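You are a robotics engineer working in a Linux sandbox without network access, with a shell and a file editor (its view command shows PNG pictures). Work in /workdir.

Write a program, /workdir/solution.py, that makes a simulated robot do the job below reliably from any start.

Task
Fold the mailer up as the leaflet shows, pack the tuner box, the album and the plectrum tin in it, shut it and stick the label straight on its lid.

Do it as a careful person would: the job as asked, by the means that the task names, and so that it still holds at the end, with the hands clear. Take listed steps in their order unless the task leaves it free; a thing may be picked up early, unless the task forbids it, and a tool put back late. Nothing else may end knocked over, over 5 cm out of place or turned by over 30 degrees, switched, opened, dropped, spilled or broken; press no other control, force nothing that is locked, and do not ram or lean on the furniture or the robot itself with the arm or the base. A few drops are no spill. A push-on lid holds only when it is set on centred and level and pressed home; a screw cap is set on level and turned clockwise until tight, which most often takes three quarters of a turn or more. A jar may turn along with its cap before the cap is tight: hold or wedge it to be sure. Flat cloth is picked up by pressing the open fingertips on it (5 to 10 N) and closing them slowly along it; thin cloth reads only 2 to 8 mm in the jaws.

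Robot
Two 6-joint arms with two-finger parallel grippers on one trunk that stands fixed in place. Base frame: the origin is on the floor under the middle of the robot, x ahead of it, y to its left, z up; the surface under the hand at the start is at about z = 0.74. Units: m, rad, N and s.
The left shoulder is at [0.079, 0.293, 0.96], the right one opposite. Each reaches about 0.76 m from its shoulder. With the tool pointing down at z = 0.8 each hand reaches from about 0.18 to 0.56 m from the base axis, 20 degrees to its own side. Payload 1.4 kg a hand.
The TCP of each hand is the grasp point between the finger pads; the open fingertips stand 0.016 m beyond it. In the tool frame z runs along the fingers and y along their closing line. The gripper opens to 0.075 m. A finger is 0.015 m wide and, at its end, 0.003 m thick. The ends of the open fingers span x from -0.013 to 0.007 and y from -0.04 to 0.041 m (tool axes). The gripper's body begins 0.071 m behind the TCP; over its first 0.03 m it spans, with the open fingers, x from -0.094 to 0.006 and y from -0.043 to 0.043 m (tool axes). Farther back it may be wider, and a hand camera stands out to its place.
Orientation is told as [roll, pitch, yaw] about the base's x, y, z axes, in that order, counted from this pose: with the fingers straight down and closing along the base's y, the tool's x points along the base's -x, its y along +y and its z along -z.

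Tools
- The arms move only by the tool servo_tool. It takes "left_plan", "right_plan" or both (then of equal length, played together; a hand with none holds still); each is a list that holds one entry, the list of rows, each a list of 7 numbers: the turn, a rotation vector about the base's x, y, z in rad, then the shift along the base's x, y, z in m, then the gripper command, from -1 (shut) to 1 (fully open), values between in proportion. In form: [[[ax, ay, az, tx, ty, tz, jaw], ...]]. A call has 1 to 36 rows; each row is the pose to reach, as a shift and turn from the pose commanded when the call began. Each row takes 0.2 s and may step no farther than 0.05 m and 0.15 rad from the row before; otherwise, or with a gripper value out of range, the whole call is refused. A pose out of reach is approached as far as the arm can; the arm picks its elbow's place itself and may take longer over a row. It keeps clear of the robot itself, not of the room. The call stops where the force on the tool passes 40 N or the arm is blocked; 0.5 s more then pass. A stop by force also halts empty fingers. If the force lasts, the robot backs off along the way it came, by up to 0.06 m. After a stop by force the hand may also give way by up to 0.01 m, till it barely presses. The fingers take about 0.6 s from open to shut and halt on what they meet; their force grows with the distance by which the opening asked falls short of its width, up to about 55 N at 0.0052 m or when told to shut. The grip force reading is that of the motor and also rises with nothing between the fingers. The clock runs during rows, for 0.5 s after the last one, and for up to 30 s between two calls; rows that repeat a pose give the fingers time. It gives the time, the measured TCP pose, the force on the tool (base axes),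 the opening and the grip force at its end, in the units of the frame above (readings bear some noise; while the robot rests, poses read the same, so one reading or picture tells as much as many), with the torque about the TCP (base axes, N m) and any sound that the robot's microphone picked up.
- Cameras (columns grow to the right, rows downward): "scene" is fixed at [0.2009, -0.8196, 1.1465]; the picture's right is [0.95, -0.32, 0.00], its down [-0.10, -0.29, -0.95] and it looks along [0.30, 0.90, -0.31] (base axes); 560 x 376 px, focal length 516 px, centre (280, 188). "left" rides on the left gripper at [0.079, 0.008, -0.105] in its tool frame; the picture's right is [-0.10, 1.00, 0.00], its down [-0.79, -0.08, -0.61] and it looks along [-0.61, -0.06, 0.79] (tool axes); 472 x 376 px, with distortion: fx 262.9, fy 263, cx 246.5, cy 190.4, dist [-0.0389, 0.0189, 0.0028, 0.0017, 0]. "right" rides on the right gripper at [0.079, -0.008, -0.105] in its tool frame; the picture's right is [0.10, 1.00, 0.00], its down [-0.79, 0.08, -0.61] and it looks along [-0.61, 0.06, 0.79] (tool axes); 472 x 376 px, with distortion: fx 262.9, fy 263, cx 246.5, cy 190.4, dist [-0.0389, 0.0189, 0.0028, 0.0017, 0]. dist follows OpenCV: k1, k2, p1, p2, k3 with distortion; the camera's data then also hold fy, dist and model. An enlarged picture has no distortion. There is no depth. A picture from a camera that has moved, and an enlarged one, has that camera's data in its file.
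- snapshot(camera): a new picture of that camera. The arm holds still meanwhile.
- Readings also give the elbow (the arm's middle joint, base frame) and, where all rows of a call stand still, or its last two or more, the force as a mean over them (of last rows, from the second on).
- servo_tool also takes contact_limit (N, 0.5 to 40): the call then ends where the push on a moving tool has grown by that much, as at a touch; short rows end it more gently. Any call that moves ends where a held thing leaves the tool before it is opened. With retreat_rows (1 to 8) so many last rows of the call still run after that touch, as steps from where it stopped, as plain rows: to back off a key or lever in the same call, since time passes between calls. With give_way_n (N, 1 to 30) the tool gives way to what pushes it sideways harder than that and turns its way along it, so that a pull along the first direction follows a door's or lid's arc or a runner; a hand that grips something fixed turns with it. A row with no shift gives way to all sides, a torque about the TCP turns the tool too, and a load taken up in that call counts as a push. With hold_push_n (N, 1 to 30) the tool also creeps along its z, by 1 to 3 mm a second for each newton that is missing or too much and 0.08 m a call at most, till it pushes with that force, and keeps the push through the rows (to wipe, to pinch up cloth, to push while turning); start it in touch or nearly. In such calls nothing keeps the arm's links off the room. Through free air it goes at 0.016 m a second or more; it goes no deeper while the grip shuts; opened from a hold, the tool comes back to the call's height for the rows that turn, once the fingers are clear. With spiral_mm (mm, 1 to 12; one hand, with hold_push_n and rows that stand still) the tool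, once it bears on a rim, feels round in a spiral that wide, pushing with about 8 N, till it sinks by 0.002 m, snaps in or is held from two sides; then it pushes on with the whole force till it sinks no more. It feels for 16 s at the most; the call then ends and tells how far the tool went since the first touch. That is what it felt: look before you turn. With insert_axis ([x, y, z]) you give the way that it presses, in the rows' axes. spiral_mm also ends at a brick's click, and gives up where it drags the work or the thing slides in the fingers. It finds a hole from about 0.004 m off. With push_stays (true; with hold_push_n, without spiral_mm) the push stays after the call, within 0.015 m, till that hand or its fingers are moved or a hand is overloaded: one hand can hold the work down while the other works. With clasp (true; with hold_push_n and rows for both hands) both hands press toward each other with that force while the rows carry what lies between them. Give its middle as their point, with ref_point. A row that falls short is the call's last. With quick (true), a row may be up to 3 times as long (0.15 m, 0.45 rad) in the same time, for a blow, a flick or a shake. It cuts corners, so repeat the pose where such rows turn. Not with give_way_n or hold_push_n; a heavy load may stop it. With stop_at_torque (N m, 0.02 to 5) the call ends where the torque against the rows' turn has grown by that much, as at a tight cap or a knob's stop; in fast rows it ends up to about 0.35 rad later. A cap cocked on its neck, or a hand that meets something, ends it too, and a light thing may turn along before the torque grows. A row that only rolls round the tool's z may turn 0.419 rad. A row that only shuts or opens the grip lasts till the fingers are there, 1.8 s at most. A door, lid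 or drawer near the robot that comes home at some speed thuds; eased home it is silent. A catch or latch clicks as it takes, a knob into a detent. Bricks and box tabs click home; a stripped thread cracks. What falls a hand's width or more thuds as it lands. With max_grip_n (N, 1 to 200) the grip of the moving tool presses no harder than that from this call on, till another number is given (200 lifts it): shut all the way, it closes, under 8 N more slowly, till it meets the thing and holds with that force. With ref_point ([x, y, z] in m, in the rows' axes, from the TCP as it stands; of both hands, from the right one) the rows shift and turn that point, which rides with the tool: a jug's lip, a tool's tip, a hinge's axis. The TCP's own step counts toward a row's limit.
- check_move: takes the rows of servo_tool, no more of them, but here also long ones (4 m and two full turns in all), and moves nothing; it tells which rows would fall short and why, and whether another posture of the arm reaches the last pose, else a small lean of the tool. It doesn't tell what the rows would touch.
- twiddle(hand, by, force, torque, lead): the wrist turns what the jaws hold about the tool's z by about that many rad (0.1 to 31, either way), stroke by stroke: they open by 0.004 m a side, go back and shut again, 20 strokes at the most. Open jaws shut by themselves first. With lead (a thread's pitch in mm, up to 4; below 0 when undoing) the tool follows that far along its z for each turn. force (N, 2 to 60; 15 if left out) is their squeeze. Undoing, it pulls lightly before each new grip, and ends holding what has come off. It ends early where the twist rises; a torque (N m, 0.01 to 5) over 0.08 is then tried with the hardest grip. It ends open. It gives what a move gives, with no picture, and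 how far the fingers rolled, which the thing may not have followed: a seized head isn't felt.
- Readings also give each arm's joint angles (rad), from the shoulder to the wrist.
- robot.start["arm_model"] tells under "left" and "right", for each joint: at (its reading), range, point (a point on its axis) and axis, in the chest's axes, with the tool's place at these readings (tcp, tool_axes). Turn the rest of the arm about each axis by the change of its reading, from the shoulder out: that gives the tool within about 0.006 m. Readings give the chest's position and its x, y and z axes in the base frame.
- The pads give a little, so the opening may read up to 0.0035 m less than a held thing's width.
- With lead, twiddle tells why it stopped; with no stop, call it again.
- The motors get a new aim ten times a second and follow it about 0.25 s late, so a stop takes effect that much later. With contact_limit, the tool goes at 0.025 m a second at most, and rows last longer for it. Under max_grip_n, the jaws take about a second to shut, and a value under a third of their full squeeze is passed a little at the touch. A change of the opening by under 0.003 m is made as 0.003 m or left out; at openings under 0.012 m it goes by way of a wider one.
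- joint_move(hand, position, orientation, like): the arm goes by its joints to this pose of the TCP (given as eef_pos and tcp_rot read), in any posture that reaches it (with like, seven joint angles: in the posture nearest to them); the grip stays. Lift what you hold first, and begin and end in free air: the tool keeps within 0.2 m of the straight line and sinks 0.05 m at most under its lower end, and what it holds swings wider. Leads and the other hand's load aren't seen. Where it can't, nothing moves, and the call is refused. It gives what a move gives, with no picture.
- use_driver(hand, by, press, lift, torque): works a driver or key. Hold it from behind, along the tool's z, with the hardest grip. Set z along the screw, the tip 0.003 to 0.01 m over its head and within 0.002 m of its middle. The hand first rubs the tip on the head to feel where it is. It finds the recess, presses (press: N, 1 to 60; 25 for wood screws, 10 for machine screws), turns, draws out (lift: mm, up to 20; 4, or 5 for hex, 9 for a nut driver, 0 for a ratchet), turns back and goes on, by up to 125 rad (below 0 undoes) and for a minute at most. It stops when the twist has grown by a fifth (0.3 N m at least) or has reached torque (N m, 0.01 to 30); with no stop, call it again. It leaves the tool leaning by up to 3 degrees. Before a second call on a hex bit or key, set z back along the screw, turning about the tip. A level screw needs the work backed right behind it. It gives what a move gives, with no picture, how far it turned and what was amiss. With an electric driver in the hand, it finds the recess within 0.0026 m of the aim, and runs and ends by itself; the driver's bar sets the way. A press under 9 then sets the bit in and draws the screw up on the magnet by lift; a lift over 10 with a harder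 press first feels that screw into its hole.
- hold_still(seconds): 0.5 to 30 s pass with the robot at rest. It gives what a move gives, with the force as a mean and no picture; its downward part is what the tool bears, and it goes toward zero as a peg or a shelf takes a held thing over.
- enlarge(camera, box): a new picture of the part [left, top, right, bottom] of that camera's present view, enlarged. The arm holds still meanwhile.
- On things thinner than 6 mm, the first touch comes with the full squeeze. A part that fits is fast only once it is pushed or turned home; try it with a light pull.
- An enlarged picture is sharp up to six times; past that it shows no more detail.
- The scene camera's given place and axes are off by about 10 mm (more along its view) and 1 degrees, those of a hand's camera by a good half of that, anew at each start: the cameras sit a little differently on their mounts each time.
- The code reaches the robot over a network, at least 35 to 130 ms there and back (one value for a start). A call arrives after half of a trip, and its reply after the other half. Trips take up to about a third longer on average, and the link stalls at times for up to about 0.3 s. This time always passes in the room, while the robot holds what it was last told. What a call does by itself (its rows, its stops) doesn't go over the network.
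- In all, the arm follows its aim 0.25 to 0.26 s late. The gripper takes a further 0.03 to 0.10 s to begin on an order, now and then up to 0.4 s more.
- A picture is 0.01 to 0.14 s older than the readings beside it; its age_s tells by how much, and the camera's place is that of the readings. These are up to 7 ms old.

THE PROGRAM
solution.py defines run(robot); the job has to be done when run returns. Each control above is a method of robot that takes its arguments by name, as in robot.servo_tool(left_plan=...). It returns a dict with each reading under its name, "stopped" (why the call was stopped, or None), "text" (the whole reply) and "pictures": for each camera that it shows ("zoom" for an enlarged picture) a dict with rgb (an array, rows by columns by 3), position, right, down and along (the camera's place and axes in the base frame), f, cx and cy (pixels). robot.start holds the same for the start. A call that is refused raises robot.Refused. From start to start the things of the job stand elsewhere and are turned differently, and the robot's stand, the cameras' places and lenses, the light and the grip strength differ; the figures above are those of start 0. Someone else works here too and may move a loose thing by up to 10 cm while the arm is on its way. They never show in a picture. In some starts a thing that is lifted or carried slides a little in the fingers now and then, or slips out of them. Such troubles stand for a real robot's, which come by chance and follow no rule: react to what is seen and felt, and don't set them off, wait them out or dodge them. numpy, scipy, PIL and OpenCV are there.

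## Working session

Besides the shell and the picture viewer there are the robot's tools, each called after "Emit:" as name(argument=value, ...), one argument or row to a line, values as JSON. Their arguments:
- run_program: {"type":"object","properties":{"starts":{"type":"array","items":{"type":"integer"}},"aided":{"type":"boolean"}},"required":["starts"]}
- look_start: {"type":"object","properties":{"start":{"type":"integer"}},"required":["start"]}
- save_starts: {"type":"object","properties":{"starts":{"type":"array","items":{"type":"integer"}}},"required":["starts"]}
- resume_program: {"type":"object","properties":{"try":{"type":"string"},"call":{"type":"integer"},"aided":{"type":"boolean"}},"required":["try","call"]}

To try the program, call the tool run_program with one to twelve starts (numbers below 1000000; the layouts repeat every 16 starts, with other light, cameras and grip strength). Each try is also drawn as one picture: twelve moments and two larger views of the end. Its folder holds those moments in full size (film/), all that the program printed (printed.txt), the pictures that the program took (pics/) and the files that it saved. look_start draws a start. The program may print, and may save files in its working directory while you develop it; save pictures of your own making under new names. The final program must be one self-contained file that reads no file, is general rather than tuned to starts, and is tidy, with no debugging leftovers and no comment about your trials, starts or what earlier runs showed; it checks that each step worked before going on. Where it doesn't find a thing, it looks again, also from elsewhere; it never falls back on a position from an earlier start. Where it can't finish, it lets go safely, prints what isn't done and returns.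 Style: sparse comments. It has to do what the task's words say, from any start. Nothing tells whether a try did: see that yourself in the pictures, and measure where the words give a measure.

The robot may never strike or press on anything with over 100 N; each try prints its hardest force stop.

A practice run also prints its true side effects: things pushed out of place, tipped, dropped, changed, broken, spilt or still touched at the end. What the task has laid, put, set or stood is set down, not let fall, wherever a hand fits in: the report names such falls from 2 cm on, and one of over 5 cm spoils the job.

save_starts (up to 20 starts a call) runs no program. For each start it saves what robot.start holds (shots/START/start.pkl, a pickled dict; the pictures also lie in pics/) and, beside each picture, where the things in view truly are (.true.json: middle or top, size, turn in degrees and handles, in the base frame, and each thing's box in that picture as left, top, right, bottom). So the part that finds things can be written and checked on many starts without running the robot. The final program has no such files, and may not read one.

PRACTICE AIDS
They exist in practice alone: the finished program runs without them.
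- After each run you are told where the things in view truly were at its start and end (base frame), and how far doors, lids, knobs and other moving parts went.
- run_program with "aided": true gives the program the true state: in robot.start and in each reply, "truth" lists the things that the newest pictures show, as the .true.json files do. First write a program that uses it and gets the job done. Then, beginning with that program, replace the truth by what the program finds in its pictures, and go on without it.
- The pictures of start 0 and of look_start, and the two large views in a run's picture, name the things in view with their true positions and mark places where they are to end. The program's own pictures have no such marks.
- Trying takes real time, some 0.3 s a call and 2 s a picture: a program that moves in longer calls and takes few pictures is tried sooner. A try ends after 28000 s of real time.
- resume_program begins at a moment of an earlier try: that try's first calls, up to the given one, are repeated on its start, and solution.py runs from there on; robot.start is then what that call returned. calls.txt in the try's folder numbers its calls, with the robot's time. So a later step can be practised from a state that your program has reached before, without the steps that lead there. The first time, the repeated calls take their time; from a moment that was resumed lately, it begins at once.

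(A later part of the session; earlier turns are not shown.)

Emit:
run_program(
  starts=[3,0,2,12],
  aided=true,
)

```text
start 3: the program ran to its end; ended at 845 s after 409 calls; force stops 0; side effects: ml box front is still touched; ml box left inner is still touched; picture: runs/077_start3/film.png
truly, at the start (base frame, m): mailer middle [0.364, -0.008, 0.741], turned -90.0 degrees; tuner box middle [0.432, 0.293, 0.749], turned 22.0 degrees; mailer inside top [0.368, -0.008, 0.743], turned -90.0 degrees; album middle [0.573, 0.24, 0.748], turned 86.0 degrees; plectrum tin middle [0.256, 0.31, 0.748], turned -111.0 degrees; label middle [0.484, -0.266, 0.815], turned -97.0 degrees; mailer front wall middle [0.266, -0.007, 0.741], turned to 0.0 degrees (shut 90.0, open 0.0); mailer right front ear middle [0.266, -0.142, 0.741], turned to -0.0 degrees (shut 90.0, open 0.0); mailer left inner wall middle [0.365, 0.201, 0.741], turned to 0.0 degrees (shut 90.0, open 0.0); mailer right outer wall middle [0.362, -0.148, 0.741], turned to 0.0 degrees (shut 90.0, open 0.0); mailer left wall top middle [0.365, 0.167, 0.741], turned to 0.0 degrees (shut 90.0, open 0.0); mailer right wall top middle [0.362, -0.183, 0.741], turned to 0.0 degrees (shut 90.0, open 0.0); mailer left outer wall middle [0.365, 0.132, 0.741], turned to 0.0 degrees (shut 90.0, open 0.0); mailer left front ear middle [0.268, 0.128, 0.741], turned to -0.0 degrees (shut 90.0, open 0.0); mailer right inner wall middle [0.362, -0.217, 0.741], turned to 0.0 degrees (shut 90.0, open 0.0); mailer back wall middle [0.462, -0.009, 0.741], turned to -0.0 degrees (shut 90.0, open 0.0)
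truly, at the end (base frame, m): mailer middle [0.366, 0.014, 0.742], turned -100.0 degrees; tuner box middle [0.433, 0.39, 0.749], turned 14.0 degrees; mailer inside top [0.37, 0.013, 0.743], turned -100.0 degrees; album middle [0.573, 0.24, 0.748], turned 86.0 degrees; plectrum tin middle [0.256, 0.31, 0.748], turned -111.0 degrees; label middle [0.484, -0.266, 0.815], turned -97.0 degrees; mailer left front ear middle [0.348, 0.124, 0.771], turned to 89.6 degrees (shut 90.0, open 0.0); mailer left outer wall middle [0.384, 0.121, 0.773], turned to 89.8 degrees (shut 90.0, open 0.0); mailer left inner wall middle [0.383, 0.114, 0.775], turned to 106.3 degrees (shut 90.0, open 0.0); mailer left wall top middle [0.384, 0.118, 0.806], turned to 72.8 degrees (shut 90.0, open 0.0); mailer front wall middle [0.301, 0.025, 0.773], turned to 90.8 degrees (shut 90.0, open 0.0); mailer left back ear middle [0.423, 0.111, 0.775], turned to 89.6 degrees (shut 90.0, open 0.0); mailer right front ear middle [0.312, -0.084, 0.771], turned to 88.7 degrees (shut 90.0, open 0.0); mailer right outer wall middle [0.342, -0.124, 0.742], turned to 0.6 degrees (shut 90.0, open 0.0); mailer right back ear middle [0.387, -0.096, 0.775], turned to 90.2 degrees (shut 90.0, open 0.0); mailer left lid wing middle [0.464, 0.119, 0.871], turned to 1.7 degrees (shut 90.0, open 0.0)
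truly, parts that move: mailer front wall turns from 90 (shut) to 0 (open) degrees: 0 at the start, 0 to 146 on the way, 90.8 at the end; mailer right front ear turns from 90 (shut) to 0 (open) degrees: -0 at the start, -22.7 to 153.5 on the way, 88.7 at the end; mailer left inner wall turns from 90 (shut) to 0 (open) degrees: 0 at the start, 0 to 111.4 on the way, 106.3 at the end; mailer right outer wall turns from 90 (shut) to 0 (open) degrees: 0 at the start, 0 to 3.4 on the way, 0.6 at the end; mailer left wall top turns from 90 (shut) to 0 (open) degrees: 0 at the start, 0 to 76.7 on the way, 72.8 at the end; mailer right wall top turns from 90 (shut) to 0 (open) degrees: 0 at the start, 0 to 0.4 on the way, 0.2 at the end; mailer left outer wall turns from 90 (shut) to 0 (open) degrees: 0 at the start, 0 to 90.4 on the way, 89.8 at the end; mailer left front ear turns from 90 (shut) to 0 (open) degrees: -0 at the start, -22.7 to 148.4 on the way, 89.6 at the end
STOPPED at 9 lock the left side a side wall didn't click home

start 0: the program ran to its end; ended at 1557 s after 744 calls; force stops 1, the hardest at 40 N; side effects: none; picture: runs/077_start0/film.png
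truly, at the start (base frame, m): mailer middle [0.388, -0.068, 0.741], turned -99.0 degrees; tuner box middle [0.375, 0.299, 0.749], turned -35.0 degrees; mailer inside top [0.392, -0.069, 0.743], turned -99.0 degrees; album middle [0.529, 0.209, 0.748], turned -82.0 degrees; plectrum tin middle [0.264, 0.238, 0.748], turned -91.0 degrees; label middle [0.512, -0.298, 0.815], turned -105.0 degrees; mailer front wall middle [0.292, -0.053, 0.741], turned to 0.0 degrees (shut 90.0, open 0.0); mailer left inner wall middle [0.421, 0.139, 0.742], turned to 0.0 degrees (shut 90.0, open 0.0); mailer left wall top middle [0.416, 0.105, 0.742], turned to 0.0 degrees (shut 90.0, open 0.0); mailer right front ear middle [0.272, -0.186, 0.741], turned to 0.0 degrees (shut 90.0, open 0.0); mailer left front ear middle [0.314, 0.08, 0.742], turned to 0.0 degrees (shut 90.0, open 0.0); mailer left outer wall middle [0.41, 0.07, 0.741], turned to 0.0 degrees (shut 90.0, open 0.0); mailer right outer wall middle [0.366, -0.206, 0.742], turned to 0.0 degrees (shut 90.0, open 0.0); mailer right wall top middle [0.361, -0.241, 0.742], turned to 0.0 degrees (shut 90.0, open 0.0); mailer right inner wall middle [0.356, -0.275, 0.742], turned to 0.0 degrees (shut 90.0, open 0.0); mailer back wall middle [0.485, -0.083, 0.741], turned to 0.0 degrees (shut 90.0, open 0.0)
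truly, at the end (base frame, m): label middle [0.349, -0.025, 0.804], turned -94.0 degrees; mailer left wall top middle [0.353, 0.109, 0.805], turned to 80.4 degrees (shut 90.0, open 0.0); mailer right wall top middle [0.346, -0.101, 0.805], turned to 80.1 degrees (shut 90.0, open 0.0); mailer left lid wing middle [0.353, 0.1, 0.779], turned to 92.6 degrees (shut 90.0, open 0.0); mailer left outer wall middle [0.353, 0.112, 0.773], turned to 89.6 degrees (shut 90.0, open 0.0); mailer right lid wing middle [0.346, -0.092, 0.779], turned to 92.2 degrees (shut 90.0, open 0.0); mailer left inner wall middle [0.353, 0.105, 0.775], turned to 98.9 degrees (shut 90.0, open 0.0); mailer right outer wall middle [0.346, -0.105, 0.773], turned to 89.6 degrees (shut 90.0, open 0.0); mailer right inner wall middle [0.346, -0.098, 0.775], turned to 99.1 degrees (shut 90.0, open 0.0); mailer lid middle [0.35, 0.004, 0.802], turned to 90.9 degrees (shut 90.0, open 0.0); mailer front wall middle [0.283, 0.006, 0.773], turned to 89.3 degrees (shut 90.0, open 0.0); mailer tuck flap middle [0.286, 0.006, 0.772], turned to 88.7 degrees (shut 90.0, open 0.0)
truly, parts that move: mailer front wall turns from 90 (shut) to 0 (open) degrees: 0 at the start, 0 to 146.5 on the way, 89.3 at the end; mailer left inner wall turns from 90 (shut) to 0 (open) degrees: 0 at the start, -0.1 to 109.6 on the way, 98.9 at the end; mailer left wall top turns from 90 (shut) to 0 (open) degrees: 0 at the start, 0 to 95.8 on the way, 80.4 at the end; mailer right front ear turns from 90 (shut) to 0 (open) degrees: 0 at the start, -24.3 to 133 on the way, 89.6 at the end; mailer left front ear turns from 90 (shut) to 0 (open) degrees: 0 at the start, -24.3 to 149.8 on the way, 89.6 at the end; mailer left outer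 wall turns from 90 (shut) to 0 (open) degrees: 0 at the start, -0.1 to 90.4 on the way, 89.6 at the end; mailer right outer wall turns from 90 (shut) to 0 (open) degrees: 0 at the start, 0 to 90.4 on the way, 89.6 at the end; mailer right wall top turns from 90 (shut) to 0 (open) degrees: 0 at the start, 0 to 97.8 on the way, 80.1 at the end
DONE 19

start 2: the program ran to its end; ended at 1556 s after 750 calls; force stops 1, the hardest at 40 N; side effects: none; picture: runs/077_start2/film.png
truly, at the start (base frame, m): mailer middle [0.378, 0.014, 0.741], turned -82.0 degrees; tuner box middle [0.567, 0.339, 0.749], turned -69.0 degrees; mailer inside top [0.382, 0.014, 0.743], turned -82.0 degrees; album middle [0.435, 0.329, 0.748], turned 64.0 degrees; plectrum tin middle [0.343, 0.34, 0.748], turned -11.0 degrees; label middle [0.543, -0.262, 0.815], turned -94.0 degrees; mailer left inner wall middle [0.349, 0.221, 0.741], turned to 0.0 degrees (shut 90.0, open 0.0); mailer left wall top middle [0.353, 0.187, 0.741], turned to 0.0 degrees (shut 90.0, open 0.0); mailer left outer wall middle [0.358, 0.152, 0.741], turned to 0.0 degrees (shut 90.0, open 0.0); mailer left back ear middle [0.455, 0.161, 0.741], turned to 0.0 degrees (shut 90.0, open 0.0); mailer left front ear middle [0.263, 0.134, 0.741], turned to -0.0 degrees (shut 90.0, open 0.0); mailer right inner wall middle [0.407, -0.194, 0.741], turned to 0.0 degrees (shut 90.0, open 0.0); mailer left lid wing middle [0.555, 0.16, 0.741], turned to 0.0 degrees (shut 90.0, open 0.0); mailer right wall top middle [0.402, -0.16, 0.741], turned to 0.0 degrees (shut 90.0, open 0.0); mailer right front ear middle [0.301, -0.133, 0.741], turned to -0.0 degrees (shut 90.0, open 0.0); label feeder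 middle [0.569, -0.264, 0.777], turned -94.0 degrees
truly, at the end (base frame, m): label middle [0.344, -0.017, 0.804], turned -91.0 degrees; mailer left wall top middle [0.347, 0.111, 0.805], turned to 79.8 degrees (shut 90.0, open 0.0); mailer right wall top middle [0.34, -0.099, 0.805], turned to 79.7 degrees (shut 90.0, open 0.0); mailer left lid wing middle [0.347, 0.102, 0.779], turned to 92.3 degrees (shut 90.0, open 0.0); mailer left outer wall middle [0.348, 0.115, 0.773], turned to 89.6 degrees (shut 90.0, open 0.0); mailer left inner wall middle [0.347, 0.108, 0.775], turned to 99.5 degrees (shut 90.0, open 0.0); mailer right lid wing middle [0.34, -0.09, 0.779], turned to 93.0 degrees (shut 90.0, open 0.0); mailer right outer wall middle [0.34, -0.102, 0.773], turned to 89.7 degrees (shut 90.0, open 0.0); mailer right inner wall middle [0.341, -0.095, 0.775], turned to 99.6 degrees (shut 90.0, open 0.0); mailer lid middle [0.344, 0.006, 0.802], turned to 90.9 degrees (shut 90.0, open 0.0); mailer front wall middle [0.277, 0.008, 0.773], turned to 89.2 degrees (shut 90.0, open 0.0); mailer tuck flap middle [0.28, 0.008, 0.772], turned to 88.7 degrees (shut 90.0, open 0.0)
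truly, parts that move: mailer left inner wall turns from 90 (shut) to 0 (open) degrees: 0 at the start, -0.1 to 111.1 on the way, 99.5 at the end; mailer left wall top turns from 90 (shut) to 0 (open) degrees: 0 at the start, 0 to 97.9 on the way, 79.8 at the end; mailer left outer wall turns from 90 (shut) to 0 (open) degrees: 0 at the start, -0.1 to 90.4 on the way, 89.6 at the end; mailer left back ear turns from 90 (shut) to 0 (open) degrees: 0 at the start, -24.2 to 145.5 on the way, 89.6 at the end; mailer left front ear turns from 90 (shut) to 0 (open) degrees: -0 at the start, -21.3 to 152.5 on the way, 89.6 at the end; mailer right inner wall turns from 90 (shut) to 0 (open) degrees: 0 at the start, 0 to 112.1 on the way, 99.6 at the end; mailer left lid wing turns from 90 (shut) to 0 (open) degrees: 0 at the start, -4.1 to 163.7 on the way, 92.3 at the end; mailer right wall top turns from 90 (shut) to 0 (open) degrees: 0 at the start, 0 to 81.4 on the way, 79.7 at the end
DONE 19

start 12: the program crashed; ended at 187 s after 109 calls; force stops 0; side effects: none; picture: runs/077_start12/film.png
truly, at the start (base frame, m): mailer middle [0.352, -0.069, 0.741], turned -92.0 degrees; tuner box middle [0.377, 0.244, 0.749], turned 17.0 degrees; mailer inside top [0.356, -0.069, 0.743], turned -92.0 degrees; album middle [0.518, 0.217, 0.748], turned -145.0 degrees; plectrum tin middle [0.254, 0.236, 0.748], turned 54.0 degrees; label middle [0.497, -0.344, 0.815], turned -101.0 degrees; mailer front wall middle [0.255, -0.066, 0.741], turned to 0.0 degrees (shut 90.0, open 0.0); mailer right outer wall middle [0.347, -0.209, 0.741], turned to 0.0 degrees (shut 90.0, open 0.0); mailer right front ear middle [0.251, -0.201, 0.741], turned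 to -0.0 degrees (shut 90.0, open 0.0); mailer right wall top middle [0.346, -0.244, 0.741], turned to 0.0 degrees (shut 90.0, open 0.0); mailer left inner wall middle [0.359, 0.14, 0.741], turned to 0.0 degrees (shut 90.0, open 0.0); mailer left wall top middle [0.358, 0.106, 0.741], turned to 0.0 degrees (shut 90.0, open 0.0); mailer back wall middle [0.45, -0.073, 0.741], turned to -0.0 degrees (shut 90.0, open 0.0); mailer left front ear middle [0.26, 0.069, 0.741], turned to -0.0 degrees (shut 90.0, open 0.0); mailer right inner wall middle [0.345, -0.278, 0.741], turned to 0.0 degrees (shut 90.0, open 0.0); mailer right back ear middle [0.444, -0.207, 0.741], turned to 0.0 degrees (shut 90.0, open 0.0)
truly, at the end (base frame, m): mailer middle [0.352, -0.069, 0.741], turned -92.0 degrees; tuner box middle [0.373, 0.383, 0.749], turned 15.0 degrees; mailer inside top [0.356, -0.069, 0.743], turned -92.0 degrees; album middle [0.52, 0.217, 0.748], turned -145.0 degrees; plectrum tin middle [0.279, 0.45, 0.748], turned -116.0 degrees; label middle [0.497, -0.344, 0.815], turned -101.0 degrees; mailer left back ear middle [0.454, 0.062, 0.741], turned to 0.0 degrees (shut 90.0, open 0.0); mailer left inner wall middle [0.359, 0.14, 0.741], turned to 0.0 degrees (shut 90.0, open 0.0); mailer left lid wing middle [0.552, 0.044, 0.741], turned to 0.0 degrees (shut 90.0, open 0.0); mailer left wall top middle [0.358, 0.106, 0.741], turned to 0.0 degrees (shut 90.0, open 0.0); mailer left outer wall middle [0.357, 0.071, 0.741], turned to 0.0 degrees (shut 90.0, open 0.0); mailer right inner wall middle [0.345, -0.278, 0.741], turned to 0.0 degrees (shut 90.0, open 0.0); label feeder middle [0.522, -0.349, 0.777], turned -101.0 degrees; mailer right wall top middle [0.346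, -0.244, 0.741], turned to 0.0 degrees (shut 90.0, open 0.0); mailer right outer wall middle [0.347, -0.209, 0.741], turned to 0.0 degrees (shut 90.0, open 0.0); mailer right back ear middle [0.444, -0.207, 0.741], turned to 0.0 degrees (shut 90.0, open 0.0)
truly, parts that move: mailer front wall turns from 90 (shut) to 0 (open) degrees: 0 at the start, 0 to 0 on the way, 0 at the end; mailer right outer wall turns from 90 (shut) to 0 (open) degrees: 0 at the start, 0 to 0 on the way, 0 at the end; mailer right front ear turns from 90 (shut) to 0 (open) degrees: -0 at the start, -0 to -0 on the way, -0 at the end; mailer right wall top turns from 90 (shut) to 0 (open) degrees: 0 at the start, 0 to 0 on the way, 0 at the end; mailer left inner wall turns from 90 (shut) to 0 (open) degrees: 0 at the start, 0 to 0 on the way, 0 at the end; mailer left wall top turns from 90 (shut) to 0 (open) degrees: 0 at the start, 0 to 0 on the way, 0 at the end; mailer back wall turns from 90 (shut) to 0 (open) degrees: -0 at the start, -0 to -0 on the way, -0 at the end; mailer left front ear turns from 90 (shut) to 0 (open) degrees: -0 at the start, -0 to -0 on the way, -0 at the end
Traceback (most recent call last):
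  File "solution.py", line 2541, in run
    drive(robot,tries=1)
    ~~~~~^^^^^^^^^^^^^^^
  File "solution.py", line 2533, in drive
    try: b.loose={}; trouble=step(*args)
                             ~~~~^^^^^^^
  File "solution.py", line 1759, in make_room
    self.set_aside(name, *self.fetch(name))
    ~~~~~~~~~~~~~~^^^^^^^^^^^^^^^^^^^^^^^^^
  File "solution.py", line 1847, in set_aside
    self.put(name, held, plan)
    ~~~~~~~~^^^^^^^^^^^^^^^^^^
  File "solution.py", line 1831, in put
    self.items[name] = Block(last, ITEMS[name])
                             ^^^^
UnboundLocalError: cannot access local variable 'last' where it is not associated with a value
```

```bash
cd /workdir; for r in $(ls -d runs/077*); do echo $r; cut -c1-200 $r/log.txt | tail -40; tail -3 $r/printed.txt | cut -c1-200; done
```

```text
runs/077_start0
== 10 lock the left side | call 413 t 858 | (0.359 -0.004 -3)
  look 424 3 share 0.79 moved [-1.  2.] -0.7 err [-0.9  1.6] 0.4 
  look 430 3 share 0.78 moved [-0.  0.] -0.3 err [-1.1  1.8] 0.2 front 92/None(0.9) top_l 84/79.8(0.9)
    sight 434 l 0.53 [ 1.5 -4.6  0.3]
    sight 440 r 0.69 [-19.6  -0.4  -1.2]
  !! call 450 heard: click, click
  look 461 3 share 0.70 moved [-3.  5.] 1.4 err [-0.9  1. ] 0.1 top_r 84/79.8(0.9) fear_r 79/89.6(0.2)
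== 11 lock the right side | call 461 t 955 | (0.359 0.012 -5)
     item tuner box 1.002009 0.54
     item tuner box 1.0931301 0.67
  look 490 3 share 0.71 moved [ 2. -1.] 0.8 err [-0.3  1.1] -0.1 top_r 84/79.8(0.8) fear_r 79/89.6(0.2)
== 12 pack the tuner box | call 490 t 1005 | (0.360 0.011 -4) tuner [ -5 -38  12] -90/0
     item album 1.1004269 0.36
     item album 1.0783316 0.71
  look 519 3 share 0.70 moved [ 5. -3.] 2.4 err [-0.4  1.2] 0.3 top_r 84/79.9(0.8) fear_r 79/89.6(0.2)
== 13 pack the album | call 519 t 1050 | (0.365 0.008 -2) tuner [ -5 -38  12] -90/0 album [ -9 -28  29] 89/0
     item plectrum tin 1.1396275 0.59
     item plectrum tin 1.1441605 0.47
  look 548 3 share 0.73 moved [10. -1.] -0.7 err [-1.   0.6] -0.3 top_r 84/79.9(0.8) fear_r 79/89.6(0.2)
== 14 pack the plectrum tin | call 548 t 1099 | (0.376 0.007 -2) tuner [ -6 -51  12] 88/0 album [ -9 -39  29] 89/0 plect [-15  34  11] 89/0
    sight 552 r 0.51 [0.1 0.8 1.1]
  look 562 2 share 0.57 moved [-1. -1.] -0.6 err [-1.4 -0.3] 0.4 top_r 84/79.9(0.0) fear_r 79/89.6(0.2)
  look 571 3 share 0.66 moved [4. 0.] -1.5 err [-0.4  1.7] -0.1 lid 0/-1.3(0.1) tuck 62/None(0.9) top_r 84/79.9(0.7) fear_r 79/89.6(0.2)
  look 588 3 share 0.69 moved [-2. -1.] 1.3 err [-0.6  0.8] -0.5 lid 2/-0.8(0.2) tuck 63/63.8(0.8) wing_l 95/92.9(0.8) top_r 84/80.0(0.8) fear_r 79/89.6(0.2)
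== 15 fold the tuck flap and the left wing | call 588 t 1204 | (0.375 0.006 -4) tuner [ -6 -51  12] 88/0 album [ -8 -40  29] 89/0 plect [-13  35  11] 89/0
    sight 601 r 0.66 [-13.2  -7.1  -0.1]
  look 613 3 share 0.67 moved [-3.  0.] 0.8 err [-0.9  1.7] -0.3 lid 2/-0.8(0.4) tuck 63/64.3(0.8) fear_r 79/89.6(0.2) wing_r 95/92.3(0.7)
== 16 fold the right wing | call 613 t 1275 | (0.368 0.003 -5) tuner [ -6 -51  12] 88/0 album [ -8 -39  29] 89/0 plect [-14  36  11] -90/0
  look 649 3 share 0.72 moved [-9. -4.] 1.2 err [-0.9  0.3] 0.2 lid 95/None(0.6) tuck 82/None(0.7) fear_r 79/89.6(0.2)
  look 658 3 share 0.69 moved [-0.  6.] -0.2 err [-1.   1.2] 0.2 lid 85/None(0.5) tuck 90/None(0.6) fear_r 79/89.6(0.2)
== 17 shut the lid | call 658 t 1366 | (0.351 0.002 -3) tuner [ -4 -51  12] 88/0 album [ -6 -40  29] -90/0 plect [-12  36  11] -90/0
     label 1.7114533 0.93
     label 1.5768989 0.56
    held label [1.2 3.  1.5] [-2.4  2.7 -0.1] 0.18 0.83
    held label [ 2.3  1.7 -0.5] [-2.9  2.1  0.1] 0.2 0.84
    held label [ 1.8  2.8 -0.8] [-2.6  2.2  0.4] 0.19 0.83
== 18 stick the label on | call 719 t 1493 | (0.349 0.004 -2) label [  1 -29  64] 88/2
  look 722 3 share 0.61 moved [-1. 10.] 0.5 err lid 85/90.9(0.5) fear_r 79/89.6(0.2)
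  look 744 3 share 0.70 moved [-1.  1.] 0.0 err lid 86/90.9(0.8) top_r 84/80.1(0.8) fear_r 79/89.6(0.2)
== 19 smooth the label | call 744 t 1556 | 
DONE 19
runs/077_start12
== 1 find the blank | call 30 t 50 | (0.352 -0.069 -2)
     item tuner box 0.96172166 0.58
     item album 0.831094 0.33
     item plectrum tin 1.131501 0.64
     label 1.6644664 0.94
== 2 find the things | call 43 t 86 | (0.352 -0.069 -2)
     item tuner box 1.0149963 0.6
     item tuner box 1.0153673 0.4
     item plectrum tin 1.1074994 0.52
     item plectrum tin 1.0981172 0.44
     item album 0.97594124 0.37
  !! call 106 stopped: stopped in row 3 (left hand): the held thing left the tool; the commanded pose is now the measured one
    self.items[name] = Block(last, ITEMS[name])
                             ^^^^
UnboundLocalError: cannot access local variable 'last' where it is not associated with a value
runs/077_start2
  !! call 454 heard: click, click
  look 465 3 share 0.71 moved [-9. 20.] -2.1 err [-1.7  2. ] 0.3 top_l 84/79.7(0.8) top_r 84/79.6(0.9)
== 11 lock the right side | call 465 t 968 | (0.345 0.016 -8)
     item tuner box 1.068486 0.41
     item tuner box 1.0740631 0.69
  look 494 3 share 0.66 moved [ 7. -6.] 3.0 err [-1.8  1.1] -0.7 top_l 84/79.7(0.8) top_r 84/79.6(0.8)
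== 12 pack the tuner box | call 494 t 1015 | (0.351 0.010 -4) tuner [-14 -35  12] 86/0
     item album 1.094809 0.41
     item album 1.0751177 0.58
  look 523 3 share 0.67 moved [ 2. -1.] 0.7 err [-2.1  1. ] -0.0 top_l 84/79.7(0.8) top_r 84/79.6(0.8)
== 13 pack the album | call 523 t 1063 | (0.353 0.009 -4) tuner [-13 -35  12] 86/0 album [-10 -31  29] 88/0
     item plectrum tin 1.1108896 0.53
     item plectrum tin 1.1440355 0.62
  look 552 3 share 0.69 moved [ 9. -5.] 2.1 err [-2.8  1.8] 0.1 top_l 84/79.7(0.8) top_r 84/79.6(0.7)
== 14 pack the plectrum tin | call 552 t 1108 | (0.362 0.003 -2) tuner [-14 -53  12] 86/0 album [ -8 -17  30] 86/28 plect [-13  49  20] 88/17
    sight 556 r 0.46 [ 1.2 -1.5  0.3]
  look 568 3 share 0.53 moved [-2.  2.] -0.2 err [-0.3  1.5] 0.2 top_r 84/79.6(0.0)
    sight 568 l 0.53 [-2.   1.6  0. ]
  look 577 3 share 0.61 moved [3. 0.] -2.2 err [-2.2  3.6] -0.0 lid 0/-1.3(0.8) tuck 62/None(0.8) top_l 84/79.7(0.2) top_r 84/79.6(0.8)
  look 594 3 share 0.64 moved [-4. -3.] 0.1 err [-1.1  1. ] -0.4 lid 2/-1.0(0.4) tuck 59/61.2(0.9) top_l 84/79.7(0.8) wing_l 96/92.6(0.7) top_r 84/79.7(0.9)
== 15 fold the tuck flap and the left wing | call 594 t 1212 | (0.360 0.001 -4) tuner [-13 -53  12] 86/0 album [ -7 -15  28] 86/24 plect [-9 59 11] 86/0
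    sight 598 l 0.49 [ 4.1  3.7 -0.3]
    sight 607 r 0.77 [-7.  -7.4 -1.9]
  look 619 3 share 0.59 moved [-4.  3.] 0.8 err [-1.7  0.2] -0.3 lid 0/-1.1(0.3) tuck 65/65.2(0.8) top_l 84/79.8(0.8) top_r 84/79.7(0.6) wing_r 95/93.2(0.7)
== 16 fold the right wing | call 619 t 1286 | (0.354 0.002 -3) tuner [-14 -55  12] 86/0 album [ -6 -14  27] 86/24 plect [-9 58 11] 86/0
    sight 623 r 0.44 [ 2.  -1.2  0.5]
    sight 632 l 0.75 [ 5.6  6.6 -0.4]
  look 654 3 share 0.64 moved [-13.  -3.] 1.1 err [-1.6  1.2] -0.0 lid 84/90.8(0.7) tuck 93/None(0.2) top_l 84/79.8(0.7) top_r 84/79.7(0.8)
  look 663 3 share 0.62 moved [-3.  5.] -0.4 err [-1.5  1.5] -0.1 lid 84/90.8(0.7) tuck 93/None(0.1) top_l 84/79.8(0.8) top_r 84/79.7(0.8)
== 17 shut the lid | call 663 t 1374 | (0.348 0.003 -2) tuner [-13 -54  12] 86/0 album [ -7 -13  27] 87/22 plect [-9 60 11] 87/0
     label 1.7268403 0.95
     label 1.4381921 0.48
    held label [ 0.8  3.8 -1.9] [-0.9  2.8  0. ] 0.16 0.86
    held label [-0.7  5.9 -2. ] [-0.7  2.4 -0.3] 0.18 0.88
    held label [-1.   5.5 -1.4] [-0.5  1.5 -0.3] 0.19 0.85
    plan dab_plan l 0 [39  1]
== 18 stick the label on | call 725 t 1492 | (0.344 0.006 -2) label [  1 -23  64] -89/2
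  look 728 3 share 0.58 moved [-4.  2.] -1.2 err [-1.3  1.7] -0.0 lid 84/90.8(0.7) top_l 84/79.8(0.7) top_r 84/79.7(0.7)
  look 750 3 share 0.63 moved [-1. -2.] -0.3 err lid 84/90.9(0.8) top_l 84/79.8(0.7) top_r 84/79.7(0.9)
== 19 smooth the label | call 750 t 1555 | 
DONE 19
runs/077_start3
     item tuner box 0.71754664 0.64
     item album 1.0228934 0.37
     item plectrum tin 1.1133235 0.7
     label 1.6885897 0.91
== 2 find the things | call 43 t 87 | (0.364 -0.008 0)
     item tuner box 0.9928012 0.85
     item tuner box 0.97995937 0.86
  look 90 3 share 0.81 moved [ 0. -4.] 2.9 err [2.7 0.2] 0.6 
== 3 make room | call 90 t 163 | (0.376 0.013 -7)
  look 120 3 share 0.74 moved [-1. -3.] -0.5 err [0.5 1.2] 0.6 front 4/3.4(0.9)
  look 152 3 share 0.73 moved [-1. -1.] -0.1 err [0.3 1.2] 0.5 front 13/12.3(0.9)
  look 176 3 share 0.86 moved [ -6. -10.] 2.9 err [ 2.8 -1.4] 0.8 front 88/87.2(1.0) fear_l -10/-10.1(0.9) fear_r -10/-10.1(1.0)
== 4 raise the front wall | call 176 t 328 | (0.365 0.007 -4)
  look 187 3 share 0.82 moved [-0.  1.] 0.6 err [ 2.  -0.9] 0.3 
  look 193 3 share 0.88 moved [ 1. -0.] -0.2 err [ 2.4 -1.4] 0.1 front 88/87.2(1.0)
    plan back_plan l 0 [ 0 10  0  1  3  3  3  6  2  2  1 23  0  0  0  4 19  7]
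    sight 204 l 0.81 [-7.  10.3 -1.4]
  look 221 2 share 0.78 moved [ 5. -1.] -2.1 err [0.1 1.1] 0.4 back 7/6.9(0.2) wing_l 9/8.9(0.8)
  look 236 3 share 0.89 moved [ 6. -1.] -2.3 err [2.5 0.4] 0.1 back 85/85.7(0.3) lid 1/1.4(0.3) bear_l -10/None(0.9) wing_l 1/1.6(0.9) bear_r -10/-9.3(0.9)
== 5 raise the back wall | call 236 t 467 | (0.380 0.020 -12)
  look 247 3 share 0.87 moved [2. 3.] 0.1 err [ 2.7 -1.6] -0.2 
  look 253 3 share 0.88 moved [-1.  2.] 0.2 err [2.3 0.4] -0.0 front 88/None(0.9)
    plan front_ear_plan r 0 [123 122 122   0   0   4   2   5   0   0   0]
    sight 264 r 0.83 [-6.   1.7  1.1]
  look 279 3 share 0.86 moved [-3. -5.] -3.8 err [2.2 0.8] -0.3 front 86/None(0.9) fear_l 87/85.8(0.6) fear_r 90/89.1(0.8)
== 6 fold the front ears in | call 279 t 567 | (0.363 0.006 -12)
  look 301 3 share 0.84 moved [ 2. -4.] -0.1 err [1.5 0.6] -0.3 back 69/69.1(0.4) bear_l 86/85.8(0.7)
== 7 fold the left back ear in | call 301 t 623 | (0.363 0.006 -12)
    plan back_ear_plan r 0 [ 8 24 17  8  4  2  1  0  0  0  0  0  0  0]
  look 322 3 share 0.84 moved [-5. -1.] 1.9 err [1.5 0.3] -0.2 back 63/63.3(0.4) bear_r 91/90.5(0.8)
== 8 fold the right back ear in | call 322 t 680 | (0.363 0.006 -12)
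    plan upright_plan l 1 [41 13 25  0  1  0  0]
    sight 325 l 0.75 [ 2.1  7.3 -3.9]
  look 333 3 share 0.82 moved [-11.  -1.] -3.2 err [1.5 1.1] 0.6 back 86/86.6(0.5) lid 1/1.2(0.4)
== 9 stand the back wall upright | call 333 t 716 | (0.353 0.012 -16)
  look 344 3 share 0.85 moved [-3.  2.] -0.1 err [0.7 0.3] -0.4 
  look 350 3 share 0.85 moved [1. 1.] 0.3 err [1.5 0.7] -0.0 front 89/None(0.9)
    sight 360 l 0.8 [-3.5 10.3 -3.1]
  FAILED: a side wall didn't click home
STOPPED at 9 lock the left side a side wall didn't click home
STOPPED at 9 lock the left side a side wall didn't click home
```

View /workdir/runs/077_start0/film.png

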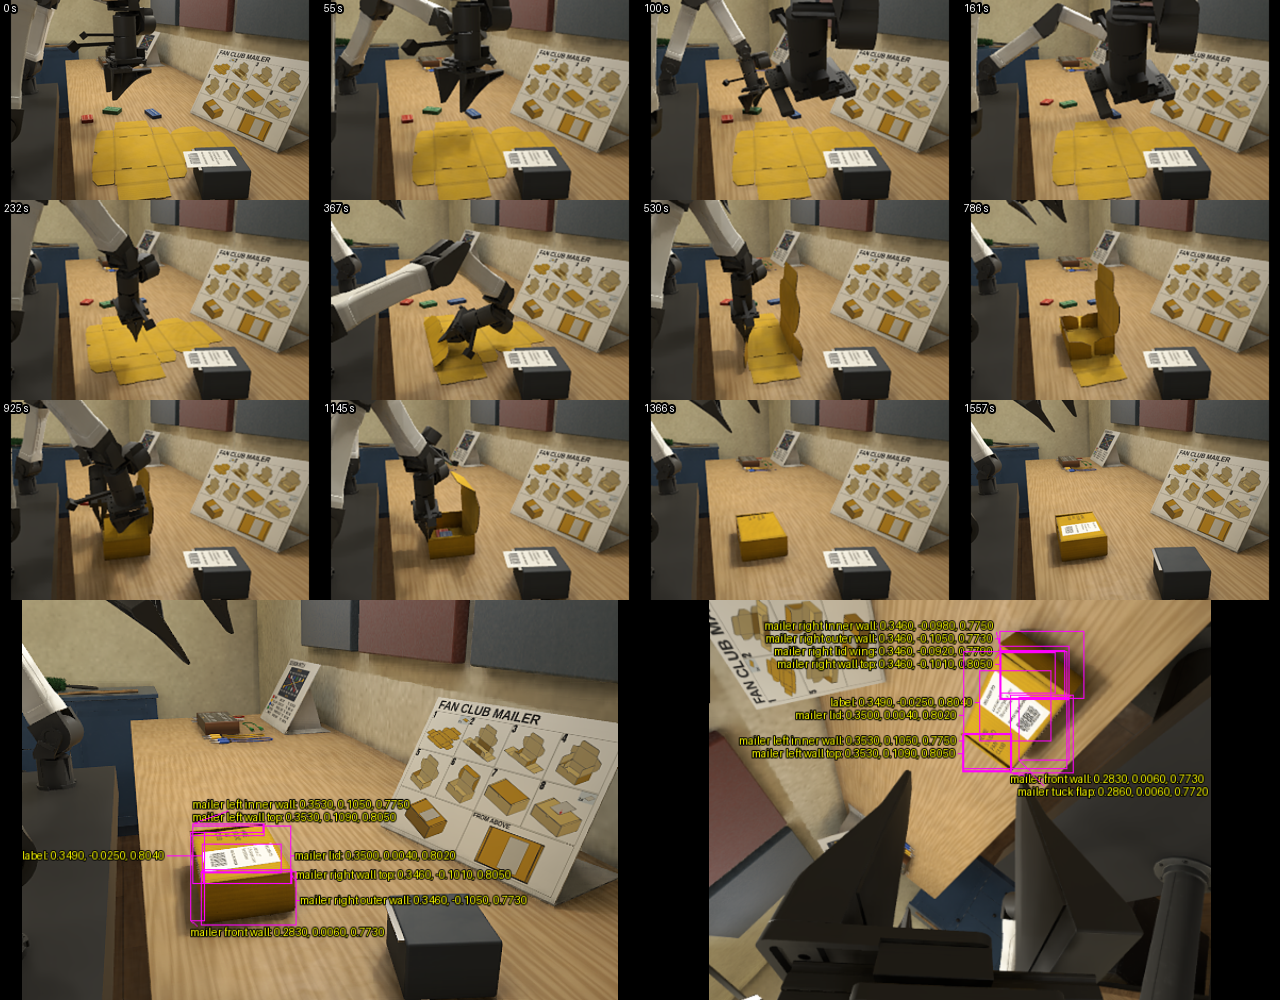

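```bash
cd /workdir; cp solution.py keep_077.py; grep -h "stopped:" runs/077_start{0,2}/log.txt | cut -c1-200; head -42 runs/077_start0/log.txt | cut -c1-150; grep -n "^3[6-9][0-9] l\|^40[0-9] l" runs/077_start3/trace.txt | cut -c1-230 | sed 's/q \[[^]]*\]//; s/cmd \[[^]]*\]//' | cut -d' ' -f1-60 | awk '{gsub(/  +/," "); print}' | head -24
```

```text
  !! call 251 stopped: stopped in row 33 (right hand): the force on the tool passed its limit at 40 N (the readings are from after the stop); the commanded pose is now the m
  !! call 439 stopped: stopped in row 6 (right hand): the force on the tool passed its limit at 40 N (the readings are from after the stop); the commanded pose is now the me
  !! call 442 stopped: stopped in row 23 (right hand): the held thing left the tool; the commanded pose is now the measured one
== 1 find the blank | call 30 t 49 | (0.388 -0.068 -9)
     item tuner box 0.8726592 0.68
     item album 0.99421144 0.32
     item plectrum tin 1.1269133 0.63
     label 1.7292188 0.73
== 2 find the things | call 43 t 86 | (0.388 -0.068 -9)
     item tuner box 1.0935804 0.63
     item tuner box 1.0126559 0.49
     item plectrum tin 1.1879551 0.59
     item plectrum tin 1.1055075 0.51
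     item album 1.0519788 0.33
     item album 1.0821577 0.41
  look 135 3 share 0.82 moved [ 4. -6.] 1.8 err [0.4 0.2] -0.1 
== 3 make room | call 135 t 238 | (0.374 0.005 -2)
  look 164 3 share 0.83 moved [-1. -3.] -0.3 err [0.1 0.1] -0.1 front 3/2.7(1.0)
  look 196 3 share 0.83 moved [-1. -5.] -0.4 err [-0.3 -0.2] -0.1 front 11/11.4(1.0)
  look 220 3 share 0.80 moved [-10.  -9.] 2.2 err [-0.3 -1.7] 0.0 front 88/87.5(0.9) fear_l -10/-10.9(0.9) fear_r -11/-10.9(0.8)
== 4 raise the front wall | call 220 t 398 | (0.362 0.000 0)
    plan back_plan l 0 [ 0  0  0  0  2  2  0  2  3  1  2 10  0  0 14 53 95  3]
    sight 231 l 0.85 [-7.6  4.9 -2.1]
  look 250 2 share 0.88 moved [6. 2.] -2.8 err [-0.6 -0.6] 0.2 back 9/8.1(0.2) wing_l 10/9.9(0.8)
  !! call 251 stopped: stopped in row 33 (right hand): the force on the tool passed its limit at 40 N (the readings are from after the stop); the comm
  look 266 3 share 0.83 moved [  2. -10.] -2.2 err [-1.4  1.7] 0.0 back 86/87.8(0.5) lid 3/1.2(0.3) bear_l -12/None(0.5) wing_l 0/-0.5(0.9) bear_r -15
== 5 raise the back wall | call 266 t 515 | (0.364 -0.009 -4)
  look 277 3 share 0.82 moved [ 2. -1.] -1.0 err [0.7 0.2] 0.1 
  look 283 3 share 0.86 moved [-1.  1.] -0.0 err [0.2 1.2] 0.0 front 89/None(0.9)
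    plan front_ear_plan r 0 [67 66 68  0  0  4  3  6  0  0  0]
  !! call 300 right hand out of reach, approached as far as the arm can: row 23 (row 23: the arm would meet the other arm; short by 0.005 m and 0.14 r
  look 309 3 share 0.82 moved [ 2. -9.] -4.3 err [0.6 0.1] -0.1 front 84/None(0.9) fear_l 88/86.6(0.7) fear_r 79/76.8(0.6)
== 6 fold the front ears in | call 309 t 612 | (0.369 0.000 -9)
  look 319 3 share 0.82 moved [-1. -3.] -1.1 err [1.  0.5] -0.1 
  look 325 3 share 0.84 moved [-1.  1.] 0.4 err [-0.2  1.4] 0.4 front 90/None(0.9)
  look 347 3 share 0.82 moved [1. 1.] 0.1 err [-0.4  1.6] -0.6 back 74/74.7(0.2) bear_l 85/85.2(0.7)
== 7 fold the left back ear in | call 347 t 691 | (0.368 0.008 -4)
    plan back_ear_plan r 0 [ 1  5 36 11  5  3  1  0  0  0  0  0  0  1]
  look 369 3 share 0.80 moved [-3. -2.] 0.4 err [-0.5  0.7] -0.5 back 70/71.5(0.5) bear_r 94/91.6(0.6)
== 8 fold the right back ear in | call 369 t 749 | (0.368 0.008 -4)
  look 381 3 share 0.77 moved [  1. -13.] 4.5 err [-1.3  0.2] 0.3 back 87/88.8(0.5) lid 2/1.0(0.5)
== 9 stand the back wall upright | call 381 t 786 | (0.370 -0.002 -1)
    sight 392 l 0.66 [ 2.   6.7 -2.3]
  !! call 402 heard: click, click
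  look 413 3 share 0.78 moved [-8. -7.] -0.6 err [-0.7  1. ] 0.2 top_l 84/79.7(0.9)
289:361 l goal [-30.6 257. 2.9] at [-31.3 258.6 -0.2] push [0. 0. 0.] F [-1.1 -0.6 1.5] w 0.0 {'front': 89.7, 'fear_r': 88.8, 'bear_r': 90.4, 'back': 83.4, 'fear
291:363 l goal [-30.6 228. 2.9] at [-36. 227.8 -2.4] push [0. 0. 0.] F [1. 0.7 0.1] w 0.0 {'front': 89.6, 'fear_r': 88.8, 'outer_r': 3.4, 'bear_r': 90.4, 'back'
293:364 l goal [-26.2 228.6 20.5] at [-33.3 226. 18.9] push [ 0. -2.5 0.6] F [ 2.1 4.1 -1.6] w 0.0 {'front': 91.3, 'inner_l': 5.1, 'fear_r': 88.8, 'top_l': 5.7,
294:366 l goal [-8.6 97.7 19.6] at [-14.1 89.2 20.7] push [0. 0. 0.] F [-3.5 -0.8 2.5] w 0.0252 {'fear_l': 89.6, 'inner_l': 83.0, 'outer_l': 88.5, 'top_l': 76.7, 'fro
296:367 l goal [ -8.6 105.4 17.6] at [-13.1 96. 20.2] push [0. 0. 0.] F [-2.1 -4.1 9.1] w 0.0086 {'fear_l': 89.6, 'inner_l': 111.4, 'outer_l': 90.0, 'top_l': 68.
298:368 l goal [ -8.6 105.4 17.6] at [-13. 96.2 20.1] push [0. 0. 0.] F [-1.2 -5.7 11.6] w 0.0086 {'fear_l': 89.6, 'inner_l': 111.4, 'outer_l': 90.0, 'top_l': 68.
299:369 l goal [ -8.6 105.4 17.6] at [-12.9 96.2 20.1] push [0. 0. 0.] F [-3.4 -3.8 11.4] w 0.009 {'fear_l': 89.6, 'inner_l': 111.2, 'outer_l': 90.0, 'top_l': 68.8
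300:370 l goal [ -8.6 105.5 11.6] at [-11.2 95. 19.7] push [ 0. 0. -10.] F [-4.2 -2.7 24.6] w 0.0094 {'fear_l': 89.6, 'inner_l': 105.2, 'outer_l': 89.8, 'top_l
301:371 l goal [ -8.6 105.5 11.6] at [-12.6 96.9 18.8] push [0. 0. 0.] F [-4.5 -3.2 15.9] w 0.0094 {'fear_l': 89.6, 'inner_l': 104.2, 'outer_l': 89.8, 'top_l': 76.
302:372 l goal [-12.6 96.9 18.8] at [-12.7 97. 13.2] push [0. 0. 0.] F [-1.3 -0.9 -1. ] w 0.0162 {'fear_l': 89.6, 'outer_l': 89.8, 'inner_l': 104.3, 'top_l': 74.9, 
303:373 l goal [ -8.6 105.4 17.6] at [-11.7 98.8 14.6] push [0. 0. 0.] F [-3.6 -1.1 -0.5] w 0.0162 {'fear_l': 89.6, 'outer_l': 89.8, 'inner_l': 104.8, 'top_l': 74.
304:374 l goal [ -8.6 105.4 17.6] at [-11.7 97.1 14.6] push [0. 0. 0.] F [-1. -1.7 0. ] w 0.009 {'fear_l': 89.6, 'outer_l': 89.8, 'inner_l': 105.7, 'top_l': 74.6
306:375 l goal [ -8.6 105.4 17.6] at [-11.5 97.1 14.6] push [0. 0. 0.] F [-1.9 -2.3 0.1] w 0.009 {'fear_l': 89.6, 'outer_l': 89.8, 'inner_l': 105.7, 'top_l': 74.5
307:376 l goal [ -8.6 105.4 17.6] at [-11.5 97.1 14.6] push [0. 0. 0.] F [-2.1 -1.7 0.1] w 0.0094 {'fear_l': 89.6, 'outer_l': 89.8, 'inner_l': 105.8, 'top_l': 74.
308:377 l goal [ -8.6 105.5 11.6] at [-11.3 96.3 14.8] push [ 0. 0. -12.] F [-1.7 -1.2 24.4] w 0.0094 {'fear_l': 89.6, 'outer_l': 89.8, 'inner_l': 105.1, 'top_l
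309:378 l goal [ -8.6 105.5 11.6] at [-11.2 97.3 14.1] push [0. 0. 0.] F [-0.8 -2.7 12.6] w 0.0094 {'fear_l': 89.6, 'outer_l': 89.8, 'inner_l': 104.2, 'top_l': 76.
310:379 l goal [-11.2 97.3 14.1] at [-11.9 97.8 13.4] push [0. 0. 0.] F [ 0.7 0.6 -0.2] w 0.0162 {'fear_l': 89.6, 'outer_l': 89.8, 'inner_l': 103.8, 'top_l': 75.3, 
311:380 l goal [ -8.6 105.4 17.6] at [-12.3 100.1 15.7] push [0. 0. 0.] F [-0.8 -2.1 -2.6] w 0.0162 {'fear_l': 89.6, 'outer_l': 89.8, 'inner_l': 104.0, 'top_l': 75.1, 
312:381 l goal [ -8.6 105.4 17.6] at [-12.7 98.2 16.1] push [0. 0. 0.] F [ 1.1 -3.1 -1.5] w 0.009 {'fear_l': 89.6, 'inner_l': 105.1, 'outer_l': 89.8, 'top_l': 75.1, '
314:382 l goal [ -8.6 105.4 17.6] at [-12.4 98.3 16.2] push [0. 0. 0.] F [ 0.9 -3.2 -1.3] w 0.009 {'fear_l': 89.6, 'inner_l': 105.2, 'outer_l': 89.8, 'top_l': 75.0, '
315:383 l goal [ -8.6 105.4 17.6] at [-12.2 98.3 16.3] push [0. 0. 0.] F [ 0.3 -2.2 -0.5] w 0.0094 {'fear_l': 89.6, 'inner_l': 105.4, 'outer_l': 89.8, 'top_l': 74.8, 
316:384 l goal [ -8.6 105.5 11.6] at [-11.9 97.2 15.6] push [ 0. 0. -14.] F [-2. -1.5 24.8] w 0.0094 {'fear_l': 89.6, 'inner_l': 105.0, 'outer_l': 89.8, 'top_l
317:385 l goal [ -8.6 105.5 11.6] at [-12.2 98.7 14.9] push [0. 0. 0.] F [-2.6 -1.3 14.7] w 0.0094 {'fear_l': 89.6, 'inner_l': 104.3, 'outer_l': 89.8, 'top_l': 75.
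318:386 l goal [-12.2 98.7 14.9] at [-14.5 99. 10.5] push [0. 0. 0.] F [-0.2 -0.6 -0.3] w 0.0162 {'fear_l': 89.6, 'outer_l': 89.8, 'inner_l': 104.0, 'top_l': 75.2, 
```

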